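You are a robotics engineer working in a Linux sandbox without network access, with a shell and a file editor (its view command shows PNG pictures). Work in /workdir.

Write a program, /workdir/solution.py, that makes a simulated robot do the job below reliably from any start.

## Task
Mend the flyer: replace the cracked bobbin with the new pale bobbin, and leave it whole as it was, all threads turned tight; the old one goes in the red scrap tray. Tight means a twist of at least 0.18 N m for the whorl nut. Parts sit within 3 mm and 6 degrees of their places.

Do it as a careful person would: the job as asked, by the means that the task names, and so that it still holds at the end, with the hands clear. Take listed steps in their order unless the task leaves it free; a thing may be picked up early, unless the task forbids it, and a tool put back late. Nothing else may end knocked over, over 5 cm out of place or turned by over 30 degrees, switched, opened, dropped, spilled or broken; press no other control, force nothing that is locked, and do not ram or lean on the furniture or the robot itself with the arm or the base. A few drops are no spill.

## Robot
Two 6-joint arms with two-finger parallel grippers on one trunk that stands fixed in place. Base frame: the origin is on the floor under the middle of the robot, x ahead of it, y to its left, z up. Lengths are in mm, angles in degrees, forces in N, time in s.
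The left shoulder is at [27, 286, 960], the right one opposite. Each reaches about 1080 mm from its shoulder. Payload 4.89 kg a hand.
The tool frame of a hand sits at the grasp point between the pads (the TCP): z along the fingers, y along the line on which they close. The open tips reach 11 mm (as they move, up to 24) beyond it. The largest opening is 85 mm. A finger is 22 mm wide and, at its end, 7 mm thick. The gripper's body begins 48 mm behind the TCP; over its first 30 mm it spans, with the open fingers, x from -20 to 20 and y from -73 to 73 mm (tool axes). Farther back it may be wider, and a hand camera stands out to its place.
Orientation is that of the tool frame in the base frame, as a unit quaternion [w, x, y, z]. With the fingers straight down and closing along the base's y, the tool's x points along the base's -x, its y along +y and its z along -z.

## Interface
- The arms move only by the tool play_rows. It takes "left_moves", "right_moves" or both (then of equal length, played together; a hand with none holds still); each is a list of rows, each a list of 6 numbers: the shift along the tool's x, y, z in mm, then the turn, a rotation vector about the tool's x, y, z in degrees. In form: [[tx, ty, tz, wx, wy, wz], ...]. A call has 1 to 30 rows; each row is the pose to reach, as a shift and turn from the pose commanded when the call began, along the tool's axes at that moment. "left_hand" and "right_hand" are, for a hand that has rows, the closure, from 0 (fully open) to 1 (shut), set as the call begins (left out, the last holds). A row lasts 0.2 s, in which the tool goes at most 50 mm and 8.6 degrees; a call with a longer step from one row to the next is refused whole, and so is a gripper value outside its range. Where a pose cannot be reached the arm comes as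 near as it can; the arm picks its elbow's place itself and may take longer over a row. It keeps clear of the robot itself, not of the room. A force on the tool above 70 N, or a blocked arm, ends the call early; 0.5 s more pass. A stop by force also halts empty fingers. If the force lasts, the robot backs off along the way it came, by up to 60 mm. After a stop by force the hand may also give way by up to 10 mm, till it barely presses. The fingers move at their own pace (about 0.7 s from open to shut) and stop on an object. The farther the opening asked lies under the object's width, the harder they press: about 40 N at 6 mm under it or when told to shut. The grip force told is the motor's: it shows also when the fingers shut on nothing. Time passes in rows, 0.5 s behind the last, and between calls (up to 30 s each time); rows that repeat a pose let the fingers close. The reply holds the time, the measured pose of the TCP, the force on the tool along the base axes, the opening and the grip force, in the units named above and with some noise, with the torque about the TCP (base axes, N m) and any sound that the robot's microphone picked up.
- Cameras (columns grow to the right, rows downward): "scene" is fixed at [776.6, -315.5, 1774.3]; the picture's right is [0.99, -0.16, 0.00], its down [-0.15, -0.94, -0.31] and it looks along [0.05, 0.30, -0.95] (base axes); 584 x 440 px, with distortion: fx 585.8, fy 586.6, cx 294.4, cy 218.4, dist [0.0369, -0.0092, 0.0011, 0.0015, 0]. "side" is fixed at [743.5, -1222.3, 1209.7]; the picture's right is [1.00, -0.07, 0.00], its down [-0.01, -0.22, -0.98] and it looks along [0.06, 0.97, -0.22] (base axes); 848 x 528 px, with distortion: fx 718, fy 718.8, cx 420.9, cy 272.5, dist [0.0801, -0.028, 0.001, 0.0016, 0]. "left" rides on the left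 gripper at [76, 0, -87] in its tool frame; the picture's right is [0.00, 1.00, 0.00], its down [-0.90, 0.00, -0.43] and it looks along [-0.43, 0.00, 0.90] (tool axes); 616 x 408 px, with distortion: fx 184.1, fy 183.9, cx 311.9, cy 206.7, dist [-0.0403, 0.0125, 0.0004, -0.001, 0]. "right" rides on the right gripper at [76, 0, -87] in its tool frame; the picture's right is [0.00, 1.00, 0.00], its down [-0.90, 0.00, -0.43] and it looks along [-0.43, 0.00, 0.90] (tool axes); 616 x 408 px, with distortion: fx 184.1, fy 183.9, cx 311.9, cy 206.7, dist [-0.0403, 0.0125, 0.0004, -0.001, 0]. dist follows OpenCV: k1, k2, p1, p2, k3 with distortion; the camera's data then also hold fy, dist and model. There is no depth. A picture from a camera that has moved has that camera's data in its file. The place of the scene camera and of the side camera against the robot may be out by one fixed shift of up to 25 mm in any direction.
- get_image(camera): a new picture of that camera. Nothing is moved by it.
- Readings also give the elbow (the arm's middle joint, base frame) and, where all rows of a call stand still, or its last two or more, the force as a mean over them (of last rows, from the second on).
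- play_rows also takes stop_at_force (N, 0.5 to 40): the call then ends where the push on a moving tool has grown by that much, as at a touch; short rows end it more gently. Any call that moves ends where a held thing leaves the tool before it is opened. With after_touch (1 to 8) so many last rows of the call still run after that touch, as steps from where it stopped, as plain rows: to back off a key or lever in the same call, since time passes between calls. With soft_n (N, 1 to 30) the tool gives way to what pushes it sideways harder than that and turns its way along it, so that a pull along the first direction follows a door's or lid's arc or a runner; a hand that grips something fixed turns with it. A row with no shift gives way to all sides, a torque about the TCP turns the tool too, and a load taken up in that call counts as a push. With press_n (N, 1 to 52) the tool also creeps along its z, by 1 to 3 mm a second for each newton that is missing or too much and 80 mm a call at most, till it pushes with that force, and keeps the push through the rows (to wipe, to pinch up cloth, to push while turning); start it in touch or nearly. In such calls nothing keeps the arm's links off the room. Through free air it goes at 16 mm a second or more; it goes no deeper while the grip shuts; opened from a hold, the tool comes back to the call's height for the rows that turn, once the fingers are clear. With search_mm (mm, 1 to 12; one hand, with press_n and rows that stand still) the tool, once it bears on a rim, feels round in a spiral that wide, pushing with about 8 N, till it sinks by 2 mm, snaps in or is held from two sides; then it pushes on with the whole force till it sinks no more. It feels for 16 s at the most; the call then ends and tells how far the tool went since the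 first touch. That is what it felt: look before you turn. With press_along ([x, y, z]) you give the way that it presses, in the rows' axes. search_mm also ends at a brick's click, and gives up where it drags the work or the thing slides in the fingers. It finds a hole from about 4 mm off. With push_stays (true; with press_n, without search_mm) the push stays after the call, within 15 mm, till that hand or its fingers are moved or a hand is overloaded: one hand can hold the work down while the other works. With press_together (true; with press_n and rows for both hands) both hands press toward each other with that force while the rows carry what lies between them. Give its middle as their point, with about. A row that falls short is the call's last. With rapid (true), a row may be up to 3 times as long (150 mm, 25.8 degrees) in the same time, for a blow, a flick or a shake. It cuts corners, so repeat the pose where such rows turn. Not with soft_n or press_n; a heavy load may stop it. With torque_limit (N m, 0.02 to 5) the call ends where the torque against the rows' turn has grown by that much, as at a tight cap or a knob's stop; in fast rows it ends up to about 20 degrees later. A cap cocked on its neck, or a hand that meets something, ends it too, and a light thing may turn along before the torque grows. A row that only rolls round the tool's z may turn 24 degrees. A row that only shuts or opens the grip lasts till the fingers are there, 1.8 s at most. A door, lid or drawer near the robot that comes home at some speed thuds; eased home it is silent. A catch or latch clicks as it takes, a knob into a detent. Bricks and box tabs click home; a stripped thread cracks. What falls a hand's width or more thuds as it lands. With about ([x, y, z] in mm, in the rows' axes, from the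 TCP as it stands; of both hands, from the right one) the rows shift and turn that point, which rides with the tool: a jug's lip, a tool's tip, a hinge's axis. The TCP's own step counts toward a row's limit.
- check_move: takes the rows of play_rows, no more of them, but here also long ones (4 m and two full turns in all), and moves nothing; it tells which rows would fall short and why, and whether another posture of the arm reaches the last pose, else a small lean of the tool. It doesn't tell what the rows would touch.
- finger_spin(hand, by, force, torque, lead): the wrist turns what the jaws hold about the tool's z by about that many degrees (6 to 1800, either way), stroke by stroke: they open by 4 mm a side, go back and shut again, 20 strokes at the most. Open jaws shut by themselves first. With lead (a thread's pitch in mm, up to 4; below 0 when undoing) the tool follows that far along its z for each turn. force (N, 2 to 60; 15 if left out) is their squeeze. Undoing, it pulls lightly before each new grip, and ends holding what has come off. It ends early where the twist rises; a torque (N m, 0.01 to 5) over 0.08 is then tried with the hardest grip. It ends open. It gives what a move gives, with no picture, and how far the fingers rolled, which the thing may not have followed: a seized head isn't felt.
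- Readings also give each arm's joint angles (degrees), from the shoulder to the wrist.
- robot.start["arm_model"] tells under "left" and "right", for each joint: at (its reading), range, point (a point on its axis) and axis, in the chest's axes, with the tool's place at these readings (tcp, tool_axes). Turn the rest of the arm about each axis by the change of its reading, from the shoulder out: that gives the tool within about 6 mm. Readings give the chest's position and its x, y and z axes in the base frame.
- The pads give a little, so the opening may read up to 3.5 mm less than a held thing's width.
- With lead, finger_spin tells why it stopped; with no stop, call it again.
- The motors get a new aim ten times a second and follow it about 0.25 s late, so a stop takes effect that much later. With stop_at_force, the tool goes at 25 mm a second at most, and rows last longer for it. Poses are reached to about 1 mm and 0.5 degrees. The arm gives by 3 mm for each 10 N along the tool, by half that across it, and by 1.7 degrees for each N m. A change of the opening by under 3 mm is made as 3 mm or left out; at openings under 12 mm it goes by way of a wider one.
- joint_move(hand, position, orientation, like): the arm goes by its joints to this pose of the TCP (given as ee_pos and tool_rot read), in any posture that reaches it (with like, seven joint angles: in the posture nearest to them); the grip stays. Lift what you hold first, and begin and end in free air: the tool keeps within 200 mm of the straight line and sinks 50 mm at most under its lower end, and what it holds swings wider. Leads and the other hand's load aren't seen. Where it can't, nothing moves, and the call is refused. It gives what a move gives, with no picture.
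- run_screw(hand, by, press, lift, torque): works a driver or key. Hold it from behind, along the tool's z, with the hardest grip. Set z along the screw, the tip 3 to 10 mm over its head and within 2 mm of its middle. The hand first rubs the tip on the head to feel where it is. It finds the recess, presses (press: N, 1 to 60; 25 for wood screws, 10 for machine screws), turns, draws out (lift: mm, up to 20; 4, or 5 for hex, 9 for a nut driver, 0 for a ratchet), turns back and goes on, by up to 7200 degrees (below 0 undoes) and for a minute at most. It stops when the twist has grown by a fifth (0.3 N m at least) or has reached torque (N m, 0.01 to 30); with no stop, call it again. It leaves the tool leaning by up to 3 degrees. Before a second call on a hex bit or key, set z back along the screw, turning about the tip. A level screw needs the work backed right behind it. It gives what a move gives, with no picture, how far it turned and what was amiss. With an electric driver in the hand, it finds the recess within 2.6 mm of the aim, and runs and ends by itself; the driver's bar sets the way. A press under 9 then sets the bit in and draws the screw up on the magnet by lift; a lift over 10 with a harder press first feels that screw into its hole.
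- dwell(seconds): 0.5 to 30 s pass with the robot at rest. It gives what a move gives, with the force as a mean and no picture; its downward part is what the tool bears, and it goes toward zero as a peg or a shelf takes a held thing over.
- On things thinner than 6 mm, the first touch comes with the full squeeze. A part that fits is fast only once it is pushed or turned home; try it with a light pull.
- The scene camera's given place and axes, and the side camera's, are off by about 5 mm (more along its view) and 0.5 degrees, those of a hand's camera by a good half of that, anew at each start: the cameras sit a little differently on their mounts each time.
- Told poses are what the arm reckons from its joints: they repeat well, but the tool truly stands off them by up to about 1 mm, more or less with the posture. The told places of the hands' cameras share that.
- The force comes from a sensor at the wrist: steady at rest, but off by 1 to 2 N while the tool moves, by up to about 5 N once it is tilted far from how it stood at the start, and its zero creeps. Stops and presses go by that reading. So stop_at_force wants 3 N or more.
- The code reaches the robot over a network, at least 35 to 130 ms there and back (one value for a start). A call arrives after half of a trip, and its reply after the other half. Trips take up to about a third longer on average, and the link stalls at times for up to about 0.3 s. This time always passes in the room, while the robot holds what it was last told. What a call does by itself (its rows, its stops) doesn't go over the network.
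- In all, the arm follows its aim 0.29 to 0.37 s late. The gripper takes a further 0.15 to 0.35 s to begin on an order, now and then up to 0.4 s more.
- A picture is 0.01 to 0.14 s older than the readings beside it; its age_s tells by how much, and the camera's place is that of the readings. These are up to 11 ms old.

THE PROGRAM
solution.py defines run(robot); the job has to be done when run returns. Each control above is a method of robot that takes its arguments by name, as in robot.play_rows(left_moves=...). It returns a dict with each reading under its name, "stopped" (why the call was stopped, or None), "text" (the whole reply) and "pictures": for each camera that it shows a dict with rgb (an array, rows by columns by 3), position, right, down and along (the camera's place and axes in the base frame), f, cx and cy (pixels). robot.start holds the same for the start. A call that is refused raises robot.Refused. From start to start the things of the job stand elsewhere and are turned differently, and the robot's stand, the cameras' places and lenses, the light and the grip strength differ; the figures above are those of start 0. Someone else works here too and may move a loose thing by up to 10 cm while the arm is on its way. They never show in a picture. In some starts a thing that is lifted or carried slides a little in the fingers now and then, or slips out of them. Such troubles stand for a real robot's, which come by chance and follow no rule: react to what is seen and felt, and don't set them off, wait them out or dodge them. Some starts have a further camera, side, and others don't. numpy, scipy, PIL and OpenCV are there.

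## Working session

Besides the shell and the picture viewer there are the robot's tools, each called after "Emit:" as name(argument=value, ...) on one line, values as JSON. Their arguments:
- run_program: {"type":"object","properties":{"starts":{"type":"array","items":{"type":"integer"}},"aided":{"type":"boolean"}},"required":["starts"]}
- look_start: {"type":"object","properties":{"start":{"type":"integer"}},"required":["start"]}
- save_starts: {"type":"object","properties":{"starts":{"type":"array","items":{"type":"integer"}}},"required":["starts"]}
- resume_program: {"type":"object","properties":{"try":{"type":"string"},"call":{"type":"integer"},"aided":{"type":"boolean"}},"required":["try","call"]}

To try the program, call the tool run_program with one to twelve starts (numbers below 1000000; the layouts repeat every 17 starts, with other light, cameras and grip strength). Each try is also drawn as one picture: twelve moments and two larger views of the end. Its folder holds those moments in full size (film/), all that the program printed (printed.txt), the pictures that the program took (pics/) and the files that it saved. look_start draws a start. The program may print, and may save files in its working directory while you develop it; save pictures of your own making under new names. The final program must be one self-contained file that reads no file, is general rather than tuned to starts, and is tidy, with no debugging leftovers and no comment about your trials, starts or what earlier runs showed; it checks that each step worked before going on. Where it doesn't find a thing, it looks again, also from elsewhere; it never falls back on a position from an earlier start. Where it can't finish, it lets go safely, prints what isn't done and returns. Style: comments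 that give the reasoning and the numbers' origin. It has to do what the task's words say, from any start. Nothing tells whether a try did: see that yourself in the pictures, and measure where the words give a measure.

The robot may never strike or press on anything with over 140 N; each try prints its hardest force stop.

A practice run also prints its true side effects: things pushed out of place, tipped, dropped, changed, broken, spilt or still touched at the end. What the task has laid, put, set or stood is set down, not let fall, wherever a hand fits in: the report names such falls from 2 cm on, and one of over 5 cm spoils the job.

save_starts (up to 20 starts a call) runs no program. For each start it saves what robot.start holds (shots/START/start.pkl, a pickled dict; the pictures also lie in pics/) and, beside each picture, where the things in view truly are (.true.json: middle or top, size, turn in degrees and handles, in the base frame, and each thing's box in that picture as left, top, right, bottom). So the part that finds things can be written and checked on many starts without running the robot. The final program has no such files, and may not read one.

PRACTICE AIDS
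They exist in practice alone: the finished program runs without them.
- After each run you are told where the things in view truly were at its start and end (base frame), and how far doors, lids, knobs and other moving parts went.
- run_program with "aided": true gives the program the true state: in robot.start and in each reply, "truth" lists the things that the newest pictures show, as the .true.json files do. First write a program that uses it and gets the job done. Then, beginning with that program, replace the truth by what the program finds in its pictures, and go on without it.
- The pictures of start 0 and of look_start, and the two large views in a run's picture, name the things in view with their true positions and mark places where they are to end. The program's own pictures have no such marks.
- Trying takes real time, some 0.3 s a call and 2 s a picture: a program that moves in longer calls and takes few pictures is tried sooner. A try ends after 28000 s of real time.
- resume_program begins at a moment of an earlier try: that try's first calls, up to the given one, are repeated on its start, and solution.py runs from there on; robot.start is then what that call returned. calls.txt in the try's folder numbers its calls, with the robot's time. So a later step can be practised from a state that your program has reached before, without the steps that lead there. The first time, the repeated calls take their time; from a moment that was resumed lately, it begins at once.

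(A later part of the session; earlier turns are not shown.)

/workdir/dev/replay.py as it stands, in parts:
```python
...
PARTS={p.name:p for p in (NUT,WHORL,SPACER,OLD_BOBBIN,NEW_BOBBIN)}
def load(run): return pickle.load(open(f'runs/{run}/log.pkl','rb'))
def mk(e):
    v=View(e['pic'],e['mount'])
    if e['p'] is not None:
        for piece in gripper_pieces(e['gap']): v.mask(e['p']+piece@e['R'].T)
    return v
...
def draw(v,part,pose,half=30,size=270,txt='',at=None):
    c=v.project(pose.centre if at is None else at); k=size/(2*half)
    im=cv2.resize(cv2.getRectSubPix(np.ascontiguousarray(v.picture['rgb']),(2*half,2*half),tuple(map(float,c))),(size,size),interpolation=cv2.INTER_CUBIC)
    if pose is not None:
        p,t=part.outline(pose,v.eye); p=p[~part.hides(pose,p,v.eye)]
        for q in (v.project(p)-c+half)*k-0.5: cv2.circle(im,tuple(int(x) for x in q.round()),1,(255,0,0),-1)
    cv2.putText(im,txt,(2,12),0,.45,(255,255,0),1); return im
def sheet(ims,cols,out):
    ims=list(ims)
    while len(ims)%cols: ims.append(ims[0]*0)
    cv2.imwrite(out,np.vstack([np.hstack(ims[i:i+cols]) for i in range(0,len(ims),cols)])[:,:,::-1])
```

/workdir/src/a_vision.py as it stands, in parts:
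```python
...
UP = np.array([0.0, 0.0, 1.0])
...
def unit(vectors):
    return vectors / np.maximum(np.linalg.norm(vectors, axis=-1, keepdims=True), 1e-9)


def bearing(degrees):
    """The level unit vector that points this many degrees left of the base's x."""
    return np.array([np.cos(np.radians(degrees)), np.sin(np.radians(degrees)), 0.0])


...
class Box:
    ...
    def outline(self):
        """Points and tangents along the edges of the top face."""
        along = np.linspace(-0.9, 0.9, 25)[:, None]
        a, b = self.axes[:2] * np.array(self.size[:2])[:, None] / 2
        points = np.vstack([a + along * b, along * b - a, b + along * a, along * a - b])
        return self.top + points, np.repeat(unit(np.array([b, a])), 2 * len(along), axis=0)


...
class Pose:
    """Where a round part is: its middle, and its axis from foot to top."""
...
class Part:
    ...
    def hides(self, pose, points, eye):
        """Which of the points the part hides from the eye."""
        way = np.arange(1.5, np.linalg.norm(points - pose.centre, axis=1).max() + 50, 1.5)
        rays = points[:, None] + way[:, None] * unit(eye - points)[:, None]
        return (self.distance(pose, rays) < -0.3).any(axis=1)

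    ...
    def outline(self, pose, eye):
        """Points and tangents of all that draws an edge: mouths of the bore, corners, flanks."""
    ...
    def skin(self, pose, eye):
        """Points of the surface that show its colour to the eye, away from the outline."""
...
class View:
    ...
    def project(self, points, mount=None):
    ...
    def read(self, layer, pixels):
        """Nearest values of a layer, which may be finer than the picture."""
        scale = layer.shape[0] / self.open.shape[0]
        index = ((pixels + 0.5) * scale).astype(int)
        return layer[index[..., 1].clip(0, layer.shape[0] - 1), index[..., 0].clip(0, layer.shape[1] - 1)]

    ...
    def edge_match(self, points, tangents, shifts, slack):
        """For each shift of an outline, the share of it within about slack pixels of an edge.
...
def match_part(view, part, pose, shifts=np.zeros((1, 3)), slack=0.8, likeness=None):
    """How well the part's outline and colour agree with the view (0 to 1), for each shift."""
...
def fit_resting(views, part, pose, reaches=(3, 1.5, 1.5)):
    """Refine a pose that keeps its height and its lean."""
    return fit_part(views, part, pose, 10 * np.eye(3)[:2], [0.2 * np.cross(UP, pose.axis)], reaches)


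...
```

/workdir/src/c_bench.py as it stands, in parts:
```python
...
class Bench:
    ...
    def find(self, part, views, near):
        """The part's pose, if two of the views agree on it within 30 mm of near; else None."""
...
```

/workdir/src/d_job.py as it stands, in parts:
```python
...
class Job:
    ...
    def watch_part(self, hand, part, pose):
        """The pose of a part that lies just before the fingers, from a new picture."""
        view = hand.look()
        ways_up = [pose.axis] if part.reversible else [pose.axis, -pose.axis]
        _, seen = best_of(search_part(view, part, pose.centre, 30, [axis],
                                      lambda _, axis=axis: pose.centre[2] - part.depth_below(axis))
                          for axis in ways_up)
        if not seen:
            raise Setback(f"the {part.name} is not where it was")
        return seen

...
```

```bash
cd /workdir && grep -v '^   \.' runs/017_start29/out.txt | grep 'pale' | sed -E 's/ t[0-9.]+\]/]/; s/Pose\(//g; s/ +/ /g; s/\.0\b//g; s/ bobbin//g' | grep -v 'locate\|free_spot' | cut -c1-170 | head -22; cat > dev/t_watch.py <<'E'
import sys; sys.path[:0]=['dev']
from replay import *
import re
ims=[]
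for run in sys.argv[1:]:
    L=load(run); lines=open(f'runs/{run}/out.txt').read().split('\n'); k=0; pose=None
    for i,l in enumerate(lines):
        if '] find[' in l and '-> Pose' in l:
            m=re.search(r'-> Pose\(\[([^\]]*)\],\[([^\]]*)\]',l); pose=Pose(np.array(m.group(1).split(),float),unit(np.array(m.group(2).split(),float)))
        if l.startswith('   . '): n=int(l.split()[1])
        if 'not where it was' in l and k<3:
            k+=1; part=[p for nm,p in PARTS.items() if nm in l][0]; e=[x for x in L if x['n']==n+1][0]; v=mk(e); t=e['truth'][part.name]
            p=Pose(np.array(t['centre']),UP if t['tilt'] in (0,180) else pose.axis); p=fit_resting([v],part,p)
            sk=v.read(v.tint,v.project(part.skin(p,v.eye))); pts,tg=part.outline(p,v.eye); sh=~part.hides(p,pts,v.eye)
            print(run,n+1,part.name,t['centre'],t['tilt'],'match',match_part(v,part,p),'edge',v.edge_match(pts[sh],tg[sh],np.zeros((1,3)),.8),'tint',np.median(sk,0))
            ims.append(draw(v,part,p,half=100,size=400,txt=f'{run} {n+1}'))
sheet(ims,3,'/tmp/a.png')
E
python3 dev/t_watch.py 017_start21 017_start29 017_start30
```

```text
[405-405] plan[pale,1,[right],30] -> [right,[ 0. 0. 44.2],[ 0. 0. -1.]),[612.8 -55.4 843.3],[0. 0. 1.])] truth [707, 117, 788] 0
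[408-409] watch_part[right,pale,[708.5 115.5 787.3],[0. 0. 1.])] -> [705.8 116.1 787.3],[0. 0. 1.]) truth [707, 117, 788] 0
[405-414] pick[right,pale,[ 0. 0. 44.2],[ 0. 0. -1.])] -> True truth [707, 117, 832] 0 held [-1.3 0. 44.7],[ 0. -0. -1.]) at [706.4 116.5 831.1]
Setback: the pale is not in the fingers.
[426-426] find[pale,[],[ 705.3 116.1 1074.4]] -> None truth [789, 75, 775] 90
[429-429] news[pale] -> [[606.35 -56.12 815.3 ],[788.35 79.88 787.3 ]] truth [789, 75, 775] 90
[439-439] find[pale,[],[606.35 -56.12 815.3 ]] -> None truth [789, 75, 775] 90
[450-450] find[pale,[],[788.35 79.88 787.3 ]] -> [787.5 74.7 775.3],[-0.93 0.37 0. ]) truth [789, 75, 775] 90
[450-450] plan[pale,1,[right,left]] -> [left,[-30.7 0. 26.4],[ 0.87 0. -0.5 ]),[683.3 127.9 797.3],[0. 0. 1.])] truth [789, 75, 775] 90
Setback: the pale is not where it was.
[469-469] find[pale,[],[708.7 105.9 860. ]] -> None truth [789, 75, 775] 90
[472-472] news[pale] -> [[788.35 77.88 787.3 ],[606.35 -58.12 815.3 ]] truth [789, 75, 775] 90
[482-482] find[pale,[],[788.35 77.88 787.3 ]] -> [787.4 74.7 775.3],[-0.93 0.37 0. ]) truth [789, 75, 775] 90
[482-482] plan[pale,1,[right,left]] -> [left,[-30.7 0. 26.4],[ 0.87 0. -0.5 ]),[683.3 127.9 797.3],[0. 0. 1.])] truth [789, 75, 775] 90
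Setback: the pale is not where it was.
[501-501] find[pale,[],[709.1 106.6 861. ]] -> None truth [789, 75, 775] 90
[504-504] news[pale] -> [[606.35 -56.12 815.3 ],[788.35 79.88 787.3 ]] truth [789, 75, 775] 90
[514-514] find[pale,[],[606.35 -56.12 815.3 ]] -> None truth [789, 75, 775] 90
[525-525] find[pale,[],[788.35 79.88 787.3 ]] -> [787.6 74.6 775.3],[-0.93 0.37 0. ]) truth [789, 75, 775] 90
[525-525] plan[pale,1,[right,left]] -> [left,[-30.7 0. 26.4],[ 0.87 0. -0.5 ]),[683.3 127.9 797.3],[0. 0. 1.])] truth [789, 75, 775] 90
Setback: the pale is not where it was.
[544-544] find[pale,[],[711.1 105.4 860.4]] -> None truth [789, 75, 775] 90
017_start21 216 grooved whorl [558.0, -321.0, 757.0] 0 match [0.33] edge [0.36] tint [0.27 0.16 0.03]
017_start21 232 grooved whorl [558.0, -321.0, 757.0] 0 match [0.37] edge [0.38] tint [0.27 0.16 0.03]
017_start21 248 grooved whorl [558.0, -321.0, 757.0] 0 match [0.35] edge [0.37] tint [0.28 0.17 0.02]
017_start29 455 pale bobbin [789.0, 75.0, 775.0] 90 match [0.18] edge [0.37] tint [ 0.15  0.28 -0.35]
017_start29 487 pale bobbin [789.0, 75.0, 775.0] 90 match [0.12] edge [0.28] tint [ 0.15  0.28 -0.36]
017_start29 530 pale bobbin [789.0, 75.0, 775.0] 90 match [0.13] edge [0.29] tint [ 0.15  0.28 -0.37]
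017_start30 490 pale bobbin [822.0, 358.0, 767.0] 90 match [0.46] edge [0.46] tint [0.14 0.28 0.48]
017_start30 575 pale bobbin [822.0, 358.0, 767.0] 90 match [0.43] edge [0.43] tint [0.14 0.28 0.48]
017_start30 660 pale bobbin [822.0, 358.0, 767.0] 90 match [0.46] edge [0.46] tint [0.13 0.28 0.48]
```

View /tmp/a.png

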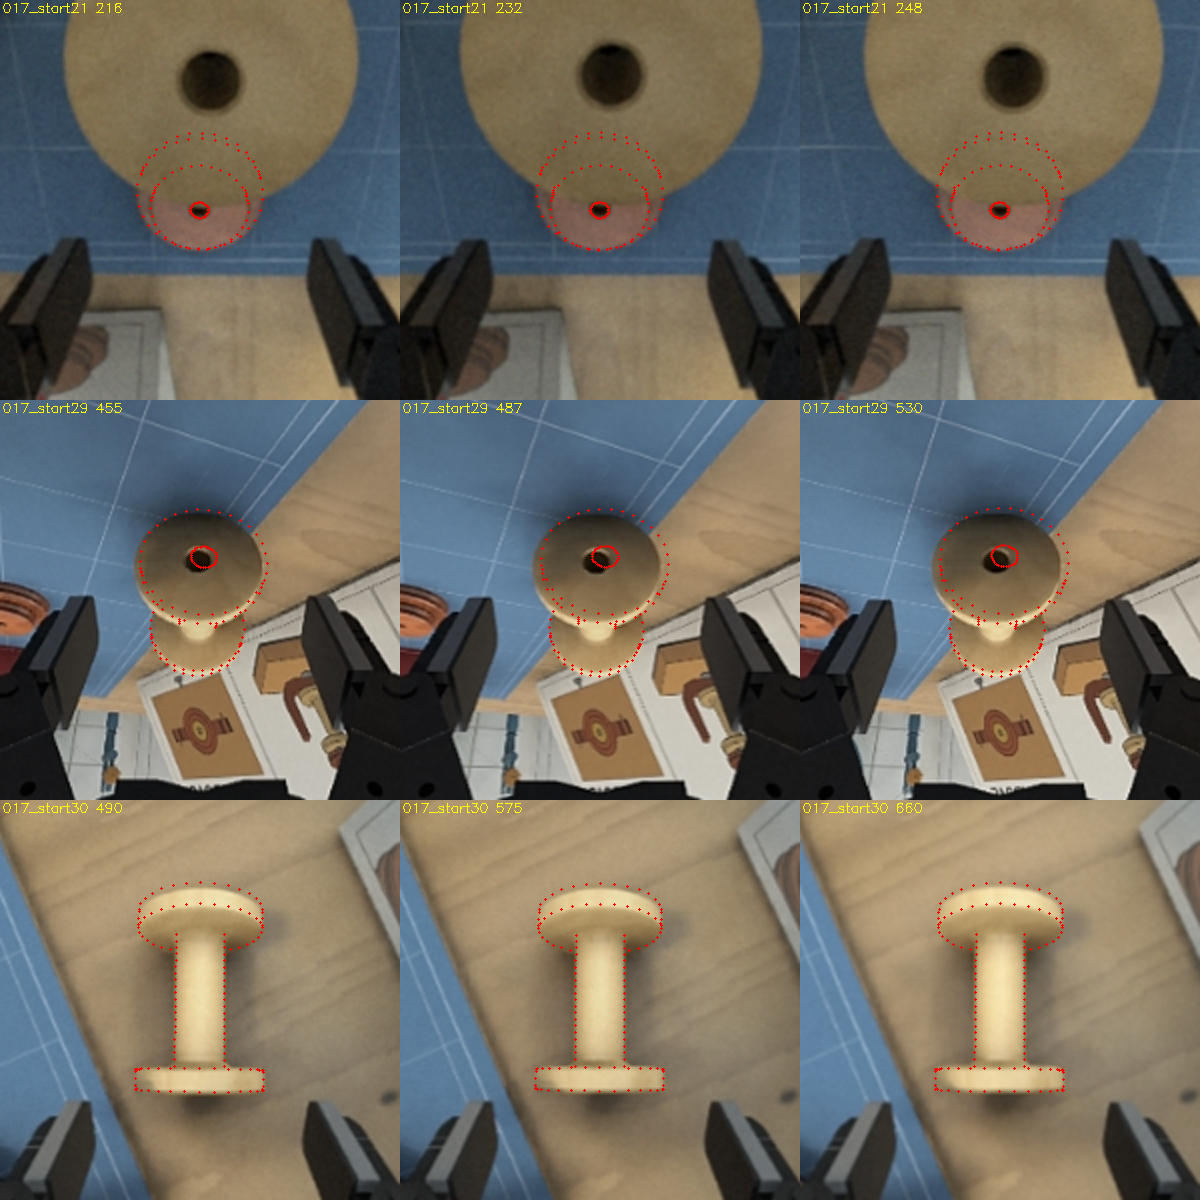

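```bash
cd /workdir && python3 - <<'E'
import glob,re
n=0
for f in sorted(glob.glob('runs/*/out.txt')):
    t=open(f).read()
    if 'FORCED' not in t: n+=1
    L=t.split('\n'); last=''
    for i,l in enumerate(L):
        if l.startswith('   . '): last=l
        if 'not in the fingers' in l and not any('FORCED' in x for x in L[i-4:i]):
            nx=next((x for x in L[i:] if 'truth [' in x and ('] find' in x or '] locate' in x or 'search' in x)),'')
            print(f.split('/')[1],l[13:-23],last.split()[4][:28],re.search(r'p\[[^\]]*\]',last).group(0),'->',nx[nx.find('truth')+6:][:32])
print(n)
import pickle,sys; sys.path[:0]=['dev']
from replay import *
seen={}
for f in sorted(glob.glob('runs/01[0267]*/log.pkl')):
    s=int(f.split('start')[1].split('/')[0])%17
    if s in seen: continue
    T=pickle.load(open(f,'rb'))[-1]['truth']
    if 'flyer leaflet' in T and 'blue work board' in T:
        seen[s]=1; a,b=T['flyer leaflet'],T['blue work board']; d=np.subtract(a['centre'],b['centre'])
        print(s,round(d@bearing(b['yaw'])),round(d@bearing(b['yaw']+90)-170-a['size'][1]/2),a['yaw']-b['yaw'],a['size'],end=' | ')
E
```

```text
010_start19 whorl nut move<feel<lift_off p[577.2, 33.9, 957.8] -> [577.0, 34.0, 924.0] 0
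010_start19 grooved whorl move<feel<lift_off p[576.2, 32.9, 939.0] -> [577.0, 34.0, 902.0] 0
010_start19 whorl nut move<travel<set_down p[504.8, 204.2, 985.2] -> [504.0, 204.0, 755.0] 0
010_start19 whorl nut move<pick<rearrange p[506.8, 222.5, 819.8] -> [505.0, 223.0, 755.0] 0
010_start25 whorl nut move<travel<set_down p[495.1, 147.7, 985.4] -> [658.0, 175.0, 755.0] 180
010_start28 nylon spacer grip<pick<fetch p[640.3, 148.4, 775.4] -> [562.0, 167.0, 752.0] 0
010_start30 pale bobbin move<pick<fetch p[691.5, 333.2, 876.7] -> [692.0, 334.0, 788.0] 0
010_start30 whorl nut move<pick<fetch p[583.0, 221.9, 819.5] -> [583.0, 222.0, 755.0] 0
011_start21 nylon spacer grip<pick<fetch p[378.2, -324.4, 774.1] -> [347.0, -380.0, 752.0] 180
011_start22 grooved whorl grip<pick<fetch p[883.1, 226.2, 915.7] -> [841.0, 166.0, 902.0] 0
011_start27 grooved whorl grip<pick<fetch p[705.2, -145.0, 923.6] -> [736.0, -131.0, 902.0] 0
016_start31 nylon spacer grip<pick<fetch p[683.0, -145.6, 774.2] -> [710.0, -212.0, 752.0] 0
016_start36 pale bobbin grip<pick<fetch p[651.4, 163.9, 832.3] -> [681.0, 124.0, 788.0] 0
016_start38 whorl nut grip<pick<fetch p[407.3, -214.4, 774.7] -> [404.0, -129.0, 755.0] 0
017_start19 grooved whorl move<pick<rearrange p[721.0, 4.8, 823.2] -> [722.0, 4.0, 757.0] 180
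017_start20 pale bobbin grip<pick<fetch p[811.2, 112.2, 831.3] -> [786.0, 87.0, 788.0] 0
017_start28 grooved whorl move<pick<fetch p[583.5, 74.9, 815.6] -> [584.0, 75.0, 757.0] 0
017_start29 pale bobbin move<travel<slide_on p[704.9, 115.7, 1029.4] -> [789.0, 75.0, 775.0] 90
017_start30 whorl nut move<travel<set_down p[760.4, 170.3, 985.7] -> [760.0, 170.0, 924.0] 0
38
1 50 83 -6.0 [420.0, 193.0, 265.0] | 2 37 76 -13.0 [420.0, 193.0, 265.0] | 3 -44 40 -1.0 [420.0, 193.0, 265.0] | 4 103 40 4.0 [420.0, 193.0, 265.0] | 6 -8 77 -8.0 [420.0, 193.0, 265.0] | 7 -25 98 -6.0 [420.0, 193.0, 265.0] | 8 71 29 1.0 [420.0, 193.0, 265.0] | 9 -53 91 -3.0 [420.0, 193.0, 265.0] | 10 152 57 -3.0 [420.0, 193.0, 265.0] | 11 -36 99 4.0 [420.0, 193.0, 265.0] | 12 81 66 -13.0 [420.0, 193.0, 265.0] | 13 64 91 16.0 [420.0, 193.0, 265.0] | 0 106 69 2.0 [420.0, 193.0, 265.0] | 5 55 64 6.0 [420.0, 193.0, 265.0] | 14 13 72 -5.0 [420.0, 193.0, 265.0] | 15 20 93 -2.0 [420.0, 193.0, 265.0] | 16 22 84 -10.0 [420.0, 193.0, 265.0] | 
```

View /workdir/runs/017_start20/film.png

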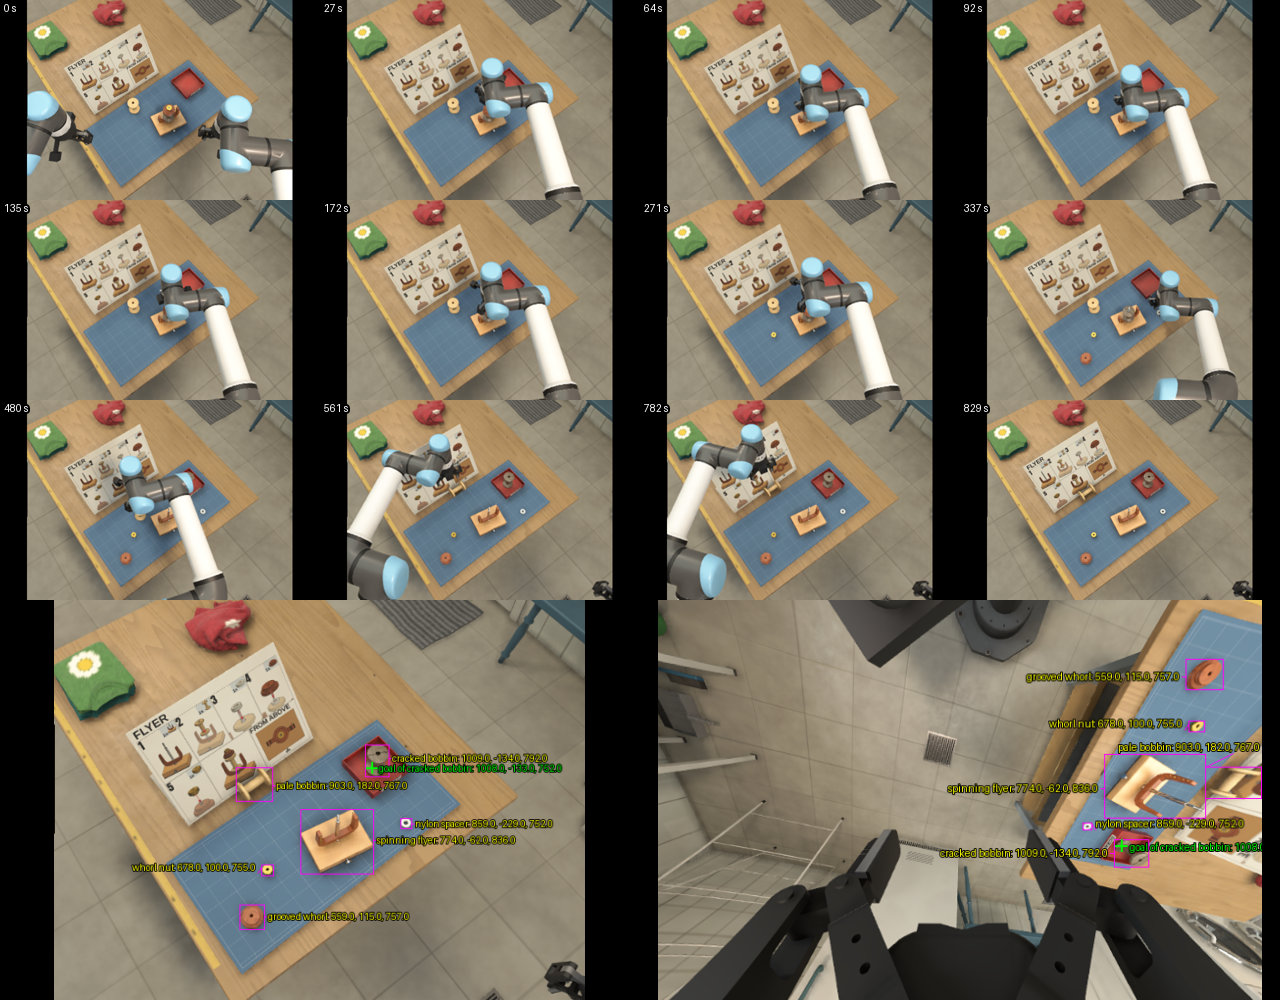

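```bash
cd /workdir && wc -l src/*.py && cat src/a_vision.py
```

```text
   488 src/a_vision.py
   205 src/b_hand.py
   225 src/c_bench.py
   575 src/d_job.py
  1493 src/whole.py
  2986 total
"""Mend the spinning flyer: swap its cracked bobbin for the pale one.

The flyer stands on a wooden block with its spindle upright. The leaflet beside it gives the
stack, from below: bobbin, nylon spacer, grooved whorl (wide step down), whorl nut (collar down).
One hand unscrews the nut, parks nut, whorl and spacer on the work board, stands the cracked
bobbin in the scrap tray, builds the stack up again and tightens the nut by the wrist's torque.
The other hand only helps with a part that has rolled out of reach or landed upside down.

Things are found by fitting their known outlines to the edges in the pictures.
Lengths are in mm, angles in degrees, forces in N and torques in N m; places are in the base frame.
"""
from contextlib import suppress
from dataclasses import dataclass
from functools import cached_property, lru_cache
from itertools import count, product

import cv2
import numpy as np
from scipy.optimize import least_squares
from scipy.spatial.transform import Rotation

UP = np.array([0.0, 0.0, 1.0])

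# The workplace. Sizes are (length, width, height).
BOARD_SIZE = (700.0, 340.0, 8.0)
BLOCK_SIZE = (150.0, 110.0, 28.0)       # the flyer's wooden block; the spindle is at its middle
TRAY_SIZE = (128.0, 128.0, 30.0)
TRAY_FLOOR = 4.0
WORK_HEIGHT = 748.0                     # the board on a 740 mm table: a guess until it is touched
SPINDLE_TIP = 177.0                     # above the board
# What a hand must keep off, as (height of the top, size): spindle, U-shaped frame, the thumb screw
# on either side, and the block, taken 4 mm lower so that a part lying on it can still be gripped.
FLYER_BULK = ((SPINDLE_TIP, (10, 10, 150)), (121, (128, 18, 80)), (22, (16, 136, 22)), (24, (150, 110, 24)))

# The nut.
PITCH, THREAD_LENGTH = 1.0, 6.0         # M6, right-handed
STROKE = 329.0                          # nearly all that the wrist can turn
TIGHT = 0.30                            # 0.18 is asked, and the wrist's reading scatters by 0.03
HOLD_DOWN = 4.0                         # a push of 9 N: by its weight alone the flyer slips at 0.4 N m

# The hands.
PARKED = np.array([420.0, 470.0, 1180.0])       # the left hand, before its shoulder and out of the way
MEETING = np.array([500.0, 0.0, 1130.0])        # where the hands meet, with their wrists above the flyer
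STANDOFF = 45.0                                 # the straight way to and from a part
LANDING = 10.0                                  # leaning fingers may touch down that much before their load
ATTEMPTS = 7

# The share of a part's outline that must lie on edges: a part gives 0.5 to 0.9, clutter under 0.3.
LIKELY = 0.42

# Colours, as ranges of log(red / green), log(green / blue) and log(brightness / the board's),
# after the camera's cast is taken out by the board's blue. White is (0, 0).
BOARD_TINT = np.array([-0.25, -0.19])
BLUE = ((-0.60, -0.12), (-0.40, -0.06), (-1.2, 0.45))
WOOD = ((0.08, 0.30), (0.20, 0.42), (-0.25, 0.7))
RED = ((0.60, 2.00), (-0.10, 0.30), (-2.5, 0.1))


class Stuck(Exception):
    """The job cannot go on; the text says why."""


class Setback(Exception):
    """A step has failed in a way that a new look and another try may mend."""


class Snag(Setback):
    """A hand has met something that it didn't reckon with."""


# ------------------------------------------------------------------------------------ geometry

def unit(vectors):
    return vectors / np.maximum(np.linalg.norm(vectors, axis=-1, keepdims=True), 1e-9)


def bearing(degrees):
    """The level unit vector that points this many degrees left of the base's x."""
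    return np.array([np.cos(np.radians(degrees)), np.sin(np.radians(degrees)), 0.0])


def azimuth(vector):
    return float(np.degrees(np.arctan2(vector[1], vector[0])))


def apart(a, b):
    """Level distance."""
    return np.linalg.norm(np.asarray(a)[..., :2] - np.asarray(b)[..., :2], axis=-1)


def at_height(point, z):
    return np.array([point[0], point[1], z], float)


def square_grid(half, step):
    ticks = np.arange(-(half // step), half // step + 1) * step
    return np.stack(np.meshgrid(ticks, ticks, [0.0]), axis=-1)[:, :, 0]


@dataclass
class Box:
    """An upright box, by the middle of its top face."""
    top: np.ndarray
    yaw: float
    size: tuple

    @property
    def axes(self):
        return np.array([bearing(self.yaw), bearing(self.yaw + 90), UP])

    def inset(self, points):
        """How far points lie inside the outline, seen from above (below 0: outside)."""
        local = np.abs((points - self.top) @ self.axes[:2].T)
        return (np.array(self.size[:2]) / 2 - local).min(axis=-1)

    def distance(self, points):
        """Signed distance of points from the box."""
        half = np.array(self.size) / 2
        beyond = np.abs((points - self.top + half[2] * UP) @ self.axes.T) - half
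        return np.linalg.norm(np.maximum(beyond, 0), axis=-1) + np.minimum(beyond.max(axis=-1), 0)

    def outline(self):
        """Points and tangents along the edges of the top face."""
        along = np.linspace(-0.9, 0.9, 25)[:, None]
        a, b = self.axes[:2] * np.array(self.size[:2])[:, None] / 2
        points = np.vstack([a + along * b, along * b - a, b + along * a, along * a - b])
        return self.top + points, np.repeat(unit(np.array([b, a])), 2 * len(along), axis=0)


@dataclass
class Pose:
    """Where a round part is: its middle, and its axis from foot to top."""
    centre: np.ndarray
    axis: np.ndarray

    @property
    def lean(self):
        return float(np.degrees(np.arccos(np.clip(self.axis[2], -1, 1))))


@dataclass(frozen=True)
class Part:
    """A turned part with a bore. Heights along its axis count from its middle."""
    name: str
    steps: tuple        # (from, to, radius) of each cylinder, from the foot up
    bore: float         # radius
    colour: tuple
    seat: float         # height of its middle above the board when it is on the spindle
    rim: float          # height of the middle of the rim that the fingers take
    bite: float         # how far the fingertips go past that: they stay 2.5 mm or more off its foot
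    reversible: bool    # both ends are alike

    @property
    def half(self):
        return self.steps[-1][1]

    @property
    def radius(self):
        return max(radius for _, _, radius in self.steps)

    @property
    def opening(self):
        """The gap with which the fingers come and go: 8 mm clear on either side."""
        return 2 * self.radius + 16

    def depth_below(self, axis):
        """How far its lowest point lies under its middle."""
        level = np.sqrt(max(0.0, 1 - axis[2] ** 2))
        return max(r * level - z * axis[2] for low, high, r in self.steps for z in (low, high))

    def distance(self, pose, points):
        """Signed distance of points from the part (a little short off its corners)."""
        offset = points - pose.centre
        z = offset @ pose.axis
        r = np.sqrt(np.maximum((offset ** 2).sum(axis=-1) - z ** 2, 0))
        return np.min([np.maximum(r - radius, np.maximum(low - z, z - high))
                       for low, high, radius in self.steps], axis=0)

    def hides(self, pose, points, eye):
        """Which of the points the part hides from the eye."""
        way = np.arange(1.5, np.linalg.norm(points - pose.centre, axis=1).max() + 50, 1.5)
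        rays = points[:, None] + way[:, None] * unit(eye - points)[:, None]
        return (self.distance(pose, rays) < -0.3).any(axis=1)

    def circles(self, pose, eye, rings, each=32):
        """Points and tangents of the circles (height, radius) about the axis."""
        side = unit(np.cross(pose.axis, eye - pose.centre))
        angles = np.linspace(0, 2 * np.pi, each, endpoint=False)[:, None]
        radial = np.cos(angles) * np.cross(side, pose.axis) + np.sin(angles) * side
        points = np.vstack([pose.centre + z * pose.axis + r * radial for z, r in rings])
        return points, np.tile(np.cross(pose.axis, radial), (len(rings), 1))

    def outline(self, pose, eye):
        """Points and tangents of all that draws an edge: mouths of the bore, corners, flanks."""
        rings = [(-self.half, self.bore), (self.half, self.bore)]
        radii = [0] + [radius for _, _, radius in self.steps] + [0]
        for (low, high, radius), below, above in zip(self.steps, radii, radii[2:]):
            rings += [(z, radius) for z, next_to in ((low, below), (high, above)) if radius > next_to]
        points, tangents = self.circles(pose, eye, rings)
        across = np.cross(pose.axis, eye - pose.centre)
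        side, front = unit(across), unit(np.cross(across, pose.axis))
        flanks = []
        for (low, high, radius), sign in product(self.steps, (-1, 1)):
            cos = min(1.0, radius / max(np.linalg.norm(across), 1e-9))
            radial = cos * front + sign * np.sqrt(1 - cos ** 2) * side
            flanks += [pose.centre + z * pose.axis + radius * radial
                       for z in np.arange(low + 1.5, high, 3.0)]
        return np.vstack([points, flanks]), np.vstack([tangents, [pose.axis] * len(flanks)])

    def skin(self, pose, eye):
        """Points of the surface that show its colour to the eye, away from the outline."""
        sight = unit(eye - pose.centre)
        patches = []
        if abs(sight @ pose.axis) > 0.4:
            end = -1 if sight @ pose.axis > 0 else 0
            z = np.sign(sight @ pose.axis) * self.half
            patches.append(self.circles(pose, eye, [(z, (self.steps[end][2] + self.bore) / 2)], 16)[0])
        if abs(sight @ pose.axis) < 0.7:
            rings = [(z, r) for low, high, r in self.steps for z in np.arange(low + 3, high - 1, 3.0)]
            patches.append(self.circles(pose, eye, rings, 1)[0])
        return np.vstack(patches)

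    def resting_axes(self):
        """The ways in which it can lie on a level surface."""
        lying = [bearing(a) for a in range(0, 180 if self.reversible else 360, 12)]
        return [UP] + ([] if self.reversible else [-UP]) + lying

    def leaning_axes(self):
        """The other ways, so closely spaced that its corners move by 10 mm from one to the next."""
        rings = int(np.ceil(np.hypot(self.radius, self.half) * np.pi / 2 / 10))
        leans = np.arange(1, rings) * np.pi / 2 / rings
        axes = [np.cos(lean) * UP + np.sin(lean) * bearing(angle) for lean in leans
                for angle in np.linspace(0, 360, int(4 * rings * np.sin(lean)) + 1, endpoint=False)]
        return axes if self.reversible else axes + [-axis for axis in axes]


BOBBIN_STEPS = ((-40, -31.5, 28), (-31.5, 31.5, 11), (31.5, 40, 28))
OLD_BOBBIN = Part("cracked bobbin", BOBBIN_STEPS, bore=5.7, seat=96, rim=35.5, bite=11, reversible=True,
                  colour=((0.02, 0.18), (0.02, 0.17), (-1.0, 0.25)))
NEW_BOBBIN = Part("pale bobbin", BOBBIN_STEPS, bore=5.7, seat=96, rim=35.5, bite=11, reversible=True,
                  colour=((-0.03, 0.23), (0.05, 0.40), (0.0, 0.9)))
SPACER = Part("nylon spacer", ((-4, 4, 12.9),), bore=5.8, seat=140, rim=0.5, bite=2, reversible=True,
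              colour=((-0.09, 0.07), (-0.07, 0.09), (-0.2, 1.0)))
WHORL = Part("grooved whorl", ((-9, -2, 28), (-2, 9, 20.4)), bore=3.8, seat=154, rim=-4, bite=2,
             reversible=False, colour=((0.26, 0.65), (0.12, 0.42), (-1.0, 0.25)))
NUT = Part("whorl nut", ((-7, -3, 8), (-3, 7, 12.6)), bore=3.8, seat=170, rim=2, bite=6,
           reversible=False, colour=((-0.04, 0.30), (0.20, 1.10), (-0.9, 0.9)))


# -------------------------------------------------------------------------------------- seeing

class View:
    """A picture with its camera. mount corrects the told place (mm) and axes (degrees)."""
    DIRECTIONS = 8      # edges are told apart by their direction, in so many classes

    def __init__(self, picture, mount=np.zeros(6)):
        self.picture, self.mount = picture, mount
        self.axes = np.array([picture["right"], picture["down"], picture["along"]], float)
        self.eye = picture["position"] + mount[:3] @ self.axes
        self.image = cv2.GaussianBlur(np.asarray(picture["rgb"], np.float32), (0, 0), 0.6)
        self.open = np.zeros(self.image.shape[:2], np.uint8)     # 1 where the room shows
        self.open[2:-2, 2:-2] = 1

    def mask(self, corners):
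        """Leave out what lies behind the convex body with these corners."""
        hull = cv2.convexHull(self.project(corners).round().astype(np.int32))
        cv2.fillConvexPoly(self.open, hull, 0)
        cv2.polylines(self.open, [hull], True, 0, 3)

    def project(self, points, mount=None):
        mount = self.mount if mount is None else mount
        seen = (points - self.picture["position"]) @ self.axes.T - mount[:3]
        seen = seen @ Rotation.from_rotvec(mount[3:], degrees=True).as_matrix()
        depth = np.maximum(seen[..., 2], 1.0)
        x, y = np.clip(seen[..., 0] / depth, -3, 3), np.clip(seen[..., 1] / depth, -3, 3)
        k1, k2, p1, p2, k3 = self.picture.get("dist", np.zeros(5))
        r2 = np.minimum(x * x + y * y, 5.0)     # the lens model holds only within the picture
        gain = 1 + r2 * (k1 + r2 * (k2 + r2 * k3))
        u = x * gain + 2 * p1 * x * y + p2 * (r2 + 2 * x * x)
        v = y * gain + p1 * (r2 + 2 * y * y) + 2 * p2 * x * y
        return np.stack([self.picture["cx"] + self.picture["f"] * u,
                         self.picture["cy"] + self.picture.get("fy", self.picture["f"]) * v], axis=-1)

    def pixel_size(self, point):
        return max((point - self.eye) @ self.axes[2], 50.0) / self.picture["f"]

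    def read(self, layer, pixels):
        """Nearest values of a layer, which may be finer than the picture."""
        scale = layer.shape[0] / self.open.shape[0]
        index = ((pixels + 0.5) * scale).astype(int)
        return layer[index[..., 1].clip(0, layer.shape[0] - 1), index[..., 0].clip(0, layer.shape[1] - 1)]

    @cached_property
    def tint(self):
        """Each pixel in the terms of the colour ranges. The largest blue patch is the board."""
        red, green, blue = np.log(self.image + 5).transpose(2, 0, 1)
        tint = np.dstack([red - green, green - blue, green])
        smooth = cv2.blur(tint, (5, 5))
        bluish = (smooth[..., 0] + smooth[..., 1] < -0.27) & (smooth[..., 1] < -0.05) & (green > 4)
        patches, labels, stats, _ = cv2.connectedComponentsWithStats(bluish.astype(np.uint8))
        if patches < 2:
            return tint - (0, 0, np.median(green))
        board = labels == 1 + stats[1:, cv2.CC_STAT_AREA].argmax()
        return tint - np.median(smooth[board], axis=0) + (*BOARD_TINT, 0)

    def likeness(self, colour):
        """1 where a pixel has the colour, fading to 0 outside its ranges."""
        low, high = np.array(colour).T
        beyond = np.maximum(0, np.maximum(low - self.tint, self.tint - high)) / (0.04, 0.04, 0.15)
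        if high[2] > 0.6:       # a light thing may be burnt out, and then shows no colour
            beyond[self.image[..., 1] > 245] = 0
        return np.exp(-0.5 * (beyond ** 2).sum(axis=-1)).astype(np.float32)

    @cached_property
    def edge_distance(self):
        """Pixels to the nearest edge of each direction, on a grid of half pixels."""
        fine = cv2.resize(self.image, None, fx=2, fy=2, interpolation=cv2.INTER_CUBIC)
        dx, dy = cv2.Sobel(fine, cv2.CV_32F, 1, 0), cv2.Sobel(fine, cv2.CV_32F, 0, 1)
        channel = (dx ** 2 + dy ** 2).argmax(axis=2)[..., None]
        dx, dy = (np.take_along_axis(d, channel, 2)[..., 0] for d in (dx, dy))
        # Sobel gives 4 for one grey level a pixel here; the grain stays under 4 levels.
        edges = cv2.Canny(dx.astype(np.int16), dy.astype(np.int16), 16, 28, L2gradient=True) > 0
        direction = np.arctan2(dy, dx) / np.pi
        layers = []
        for k in range(self.DIRECTIONS):
            alike = np.abs((direction - k / self.DIRECTIONS + 0.5) % 1 - 0.5) < 1.1 / self.DIRECTIONS
            distance = cv2.distanceTransform((~(edges & alike)).astype(np.uint8), cv2.DIST_L2, 3)
            layers.append(np.minimum(distance / 2, 99).astype(np.float16))
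        return layers

    def normals(self, points, tangents, mount=None):
        """Normals of an outline in the picture, as long as 1 mm of it looks there."""
        along = 10 * (self.project(points + 0.1 * tangents, mount) - self.project(points, mount))
        return np.column_stack([-along[:, 1], along[:, 0]])

    def edge_match(self, points, tangents, shifts, slack):
        """For each shift of an outline, the share of it within about slack pixels of an edge.

        The direction that fares worst counts, or any narrow strip would pass for a lying disc.
        """
        normals = self.normals(points, tangents)
        angles = np.arctan2(normals[:, 1], normals[:, 0])
        classes = np.round(angles / np.pi * self.DIRECTIONS) % self.DIRECTIONS
        pixels = self.project(shifts[:, None] + points)
        misses = np.zeros(pixels.shape[:2])
        for k, layer in enumerate(self.edge_distance):
            misses[:, classes == k] = self.read(layer, pixels[:, classes == k])
        shown = self.read(self.open, pixels)
        directions = np.arange(self.DIRECTIONS) * np.pi / self.DIRECTIONS
        weights = np.linalg.norm(normals, axis=1)[:, None] * np.cos(angles[:, None] - directions) ** 2
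        hits = (np.exp(-0.5 * (misses / slack) ** 2) * shown) @ weights
        return (hits / np.maximum(shown @ weights, 0.6 * weights.sum(axis=0) + 1e-9)).min(axis=1)

    def snap(self, points, tangents, reach, mount=None):
        """The strongest edge within reach pixels across the outline, at each of its points.

        Gives the edges' pixels and the outline's normals, which are zero where there is no edge.
        """
        pixels, normals = self.project(points, mount), unit(self.normals(points, tangents, mount))
        offsets = np.arange(-reach - 0.75, reach + 0.8, 0.25)
        lines = (pixels[:, None] + offsets[:, None] * normals[:, None]).astype(np.float32)
        colours = cv2.remap(self.image, lines[..., 0], lines[..., 1], cv2.INTER_CUBIC)
        slope = np.linalg.norm(colours[:, 4:] - colours[:, :-4], axis=2)
        inner = slope[:, 1:-1]
        peaks = inner * (inner >= slope[:, :-2]) * (inner >= slope[:, 2:])
        edges = pixels + offsets[3:-3][peaks.argmax(axis=1)][:, None] * normals
        found = (peaks.max(axis=1) > 6) * self.read(self.open, edges) * self.read(self.open, pixels)
        return edges, normals * found[:, None]


def fit_edges(views, model, shown, spread, reaches, mount=lambda change: None):
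    """The change of a model's numbers that lays its outline on the edges in all the views.

    model(change, view) gives points and tangents, shown(change, view, points) those not hidden.
    spread is how far each number may be off; reaches are the search widths of the rounds.
    """
    change = np.zeros(len(spread))
    for reach in reaches:
        targets = []
        for view in views:
            points, tangents = model(change, view)
            edges, normals = view.snap(points, tangents, reach, mount(change))
            targets.append((view, edges, normals * shown(change, view, points)[:, None]))

        def misses(trial, targets=targets):
            across = [((view.project(model(trial, view)[0], mount(trial)) - edges) * normals).sum(axis=1)
                      for view, edges, normals in targets]
            return np.concatenate(across + [0.3 * trial / spread] * 4)

        change = least_squares(misses, change, loss="cauchy", f_scale=max(0.4, reach / 3),
                               diff_step=None, xtol=1e-3, ftol=1e-4).x
    return change


def find_box(view, colour, size, top, radius, yaws, allowed=None):
    """The box within radius of top that has the colour inside its edges and not outside, or None."""
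    step, band = 3.0, 12.0
    margin = np.hypot(size[0], size[1]) / 2 + band
    grid = top + square_grid(radius + margin, step)
    pixels = view.project(grid)
    plan = (view.read(view.likeness(colour), pixels) - 0.5) * view.read(view.open, pixels)
    usable = (apart(grid, top) <= radius) & (True if allowed is None else allowed(grid))
    best, found = 0.25, None    # a clear box gives 0.6 to 0.8, a half hidden one 0.3
    for yaw in yaws:
        inset = Box(np.zeros(3), yaw, size).inset(square_grid(margin, step))
        inside, outside = (inset > 0) & (inset < band), (inset <= 0) & (inset > -band)
        kernel = inside / inside.sum() - outside / outside.sum()
        match = np.where(usable, cv2.filter2D(plan.astype(np.float32), -1, kernel), -1)
        if match.max() > best:
            best, found = match.max(), Box(grid.reshape(-1, 3)[match.argmax()].copy(), yaw, size)
    return found


def match_part(view, part, pose, shifts=np.zeros((1, 3)), slack=0.8, likeness=None):
    """How well the part's outline and colour agree with the view (0 to 1), for each shift."""
    likeness = view.likeness(part.colour) if likeness is None else likeness
    colour = view.read(likeness, view.project(shifts[:, None] + part.skin(pose, view.eye))).mean(axis=1)
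    match = np.zeros(len(shifts))
    likely = colour > 0.25
    if likely.any():
        points, tangents = part.outline(pose, view.eye)
        shown = ~part.hides(pose, points, view.eye)
        match[likely] = view.edge_match(points[shown], tangents[shown], shifts[likely], slack)
    return match * np.minimum(1, colour / 0.7)


def best_along(views, part, pose, line, rises):
    """The pose, shifted along a line by that one of the rises which suits the views best."""
    shifts = np.outer(rises, line / line[2])
    match = sum(match_part(view, part, pose, shifts, 2.5) for view in views)
    return Pose(pose.centre + shifts[match.argmax()], pose.axis)


def fit_part(views, part, pose, shifts, swings, reaches=(3, 1.5, 1.5)):
    """Refine a pose. Each of shifts moves its middle and each of swings its axis, by as much as
    they may be off."""
    ways = np.array([[*shift, 0, 0, 0] for shift in shifts] + [[0, 0, 0, *swing] for swing in swings])

    def moved(change):
        return Pose(pose.centre + change @ ways[:, :3], unit(pose.axis + change @ ways[:, 3:]))

    return moved(fit_edges(views, lambda change, view: part.outline(moved(change), view.eye),
                           lambda change, view, points: ~part.hides(moved(change), points, view.eye),
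                           np.ones(len(ways)), reaches))


def fit_resting(views, part, pose, reaches=(3, 1.5, 1.5)):
    """Refine a pose that keeps its height and its lean."""
    return fit_part(views, part, pose, 10 * np.eye(3)[:2], [0.2 * np.cross(UP, pose.axis)], reaches)


def guess_part(view, part, near, radius, axes, floor, slack=1.3):
    """The three likeliest poses of the part within radius of near, right to about slack pixels.

    floor(points) is the height of what it would lie on. The outline changes with the line of
    sight, so it is drawn anew for each tile of the area.
    """
    likeness = view.likeness(part.colour) * view.open
    tile = 60.0
    tiles = near + square_grid(radius + tile / 2 - 1, tile).reshape(-1, 3)
    found = []
    for middle in tiles[apart(tiles, near) < radius + tile / 2]:
        middle = at_height(middle, floor(middle))
        step = 1.15 * slack * view.pixel_size(middle + part.half * UP)
        shifts = square_grid((tile + step) / 2, step).reshape(-1, 3)
        shifts[:, 2] = floor(middle + shifts) - middle[2]
        for axis in axes:
            centre = middle + part.depth_below(axis) * UP
            match = match_part(view, part, Pose(centre, axis), shifts, slack, likeness)
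            if match.max() > 0:
                found.append((match.max(), Pose(centre + shifts[match.argmax()], axis)))
    poses = []
    for _, pose in sorted(found, key=lambda entry: -entry[0]):
        if len(poses) < 3 and not any(apart(pose.centre, other.centre) < 10
                                      and pose.axis @ other.axis > 0.8 for other in poses):
            poses.append(pose)
    return poses


def search_part(view, part, near, radius, axes, floor):
    """The match and the pose that fits best, if the view shows the part there; else (0, None)."""
    poses = [fit_resting([view], part, pose, (2, 1.5))
             for pose in guess_part(view, part, near, radius, axes, floor)]
    return best_of((match_part(view, part, pose)[0], pose) for pose in poses)


def best_of(matches):
    return max((entry for entry in matches if entry[0] > LIKELY), key=lambda entry: entry[0], default=(0, None))
```

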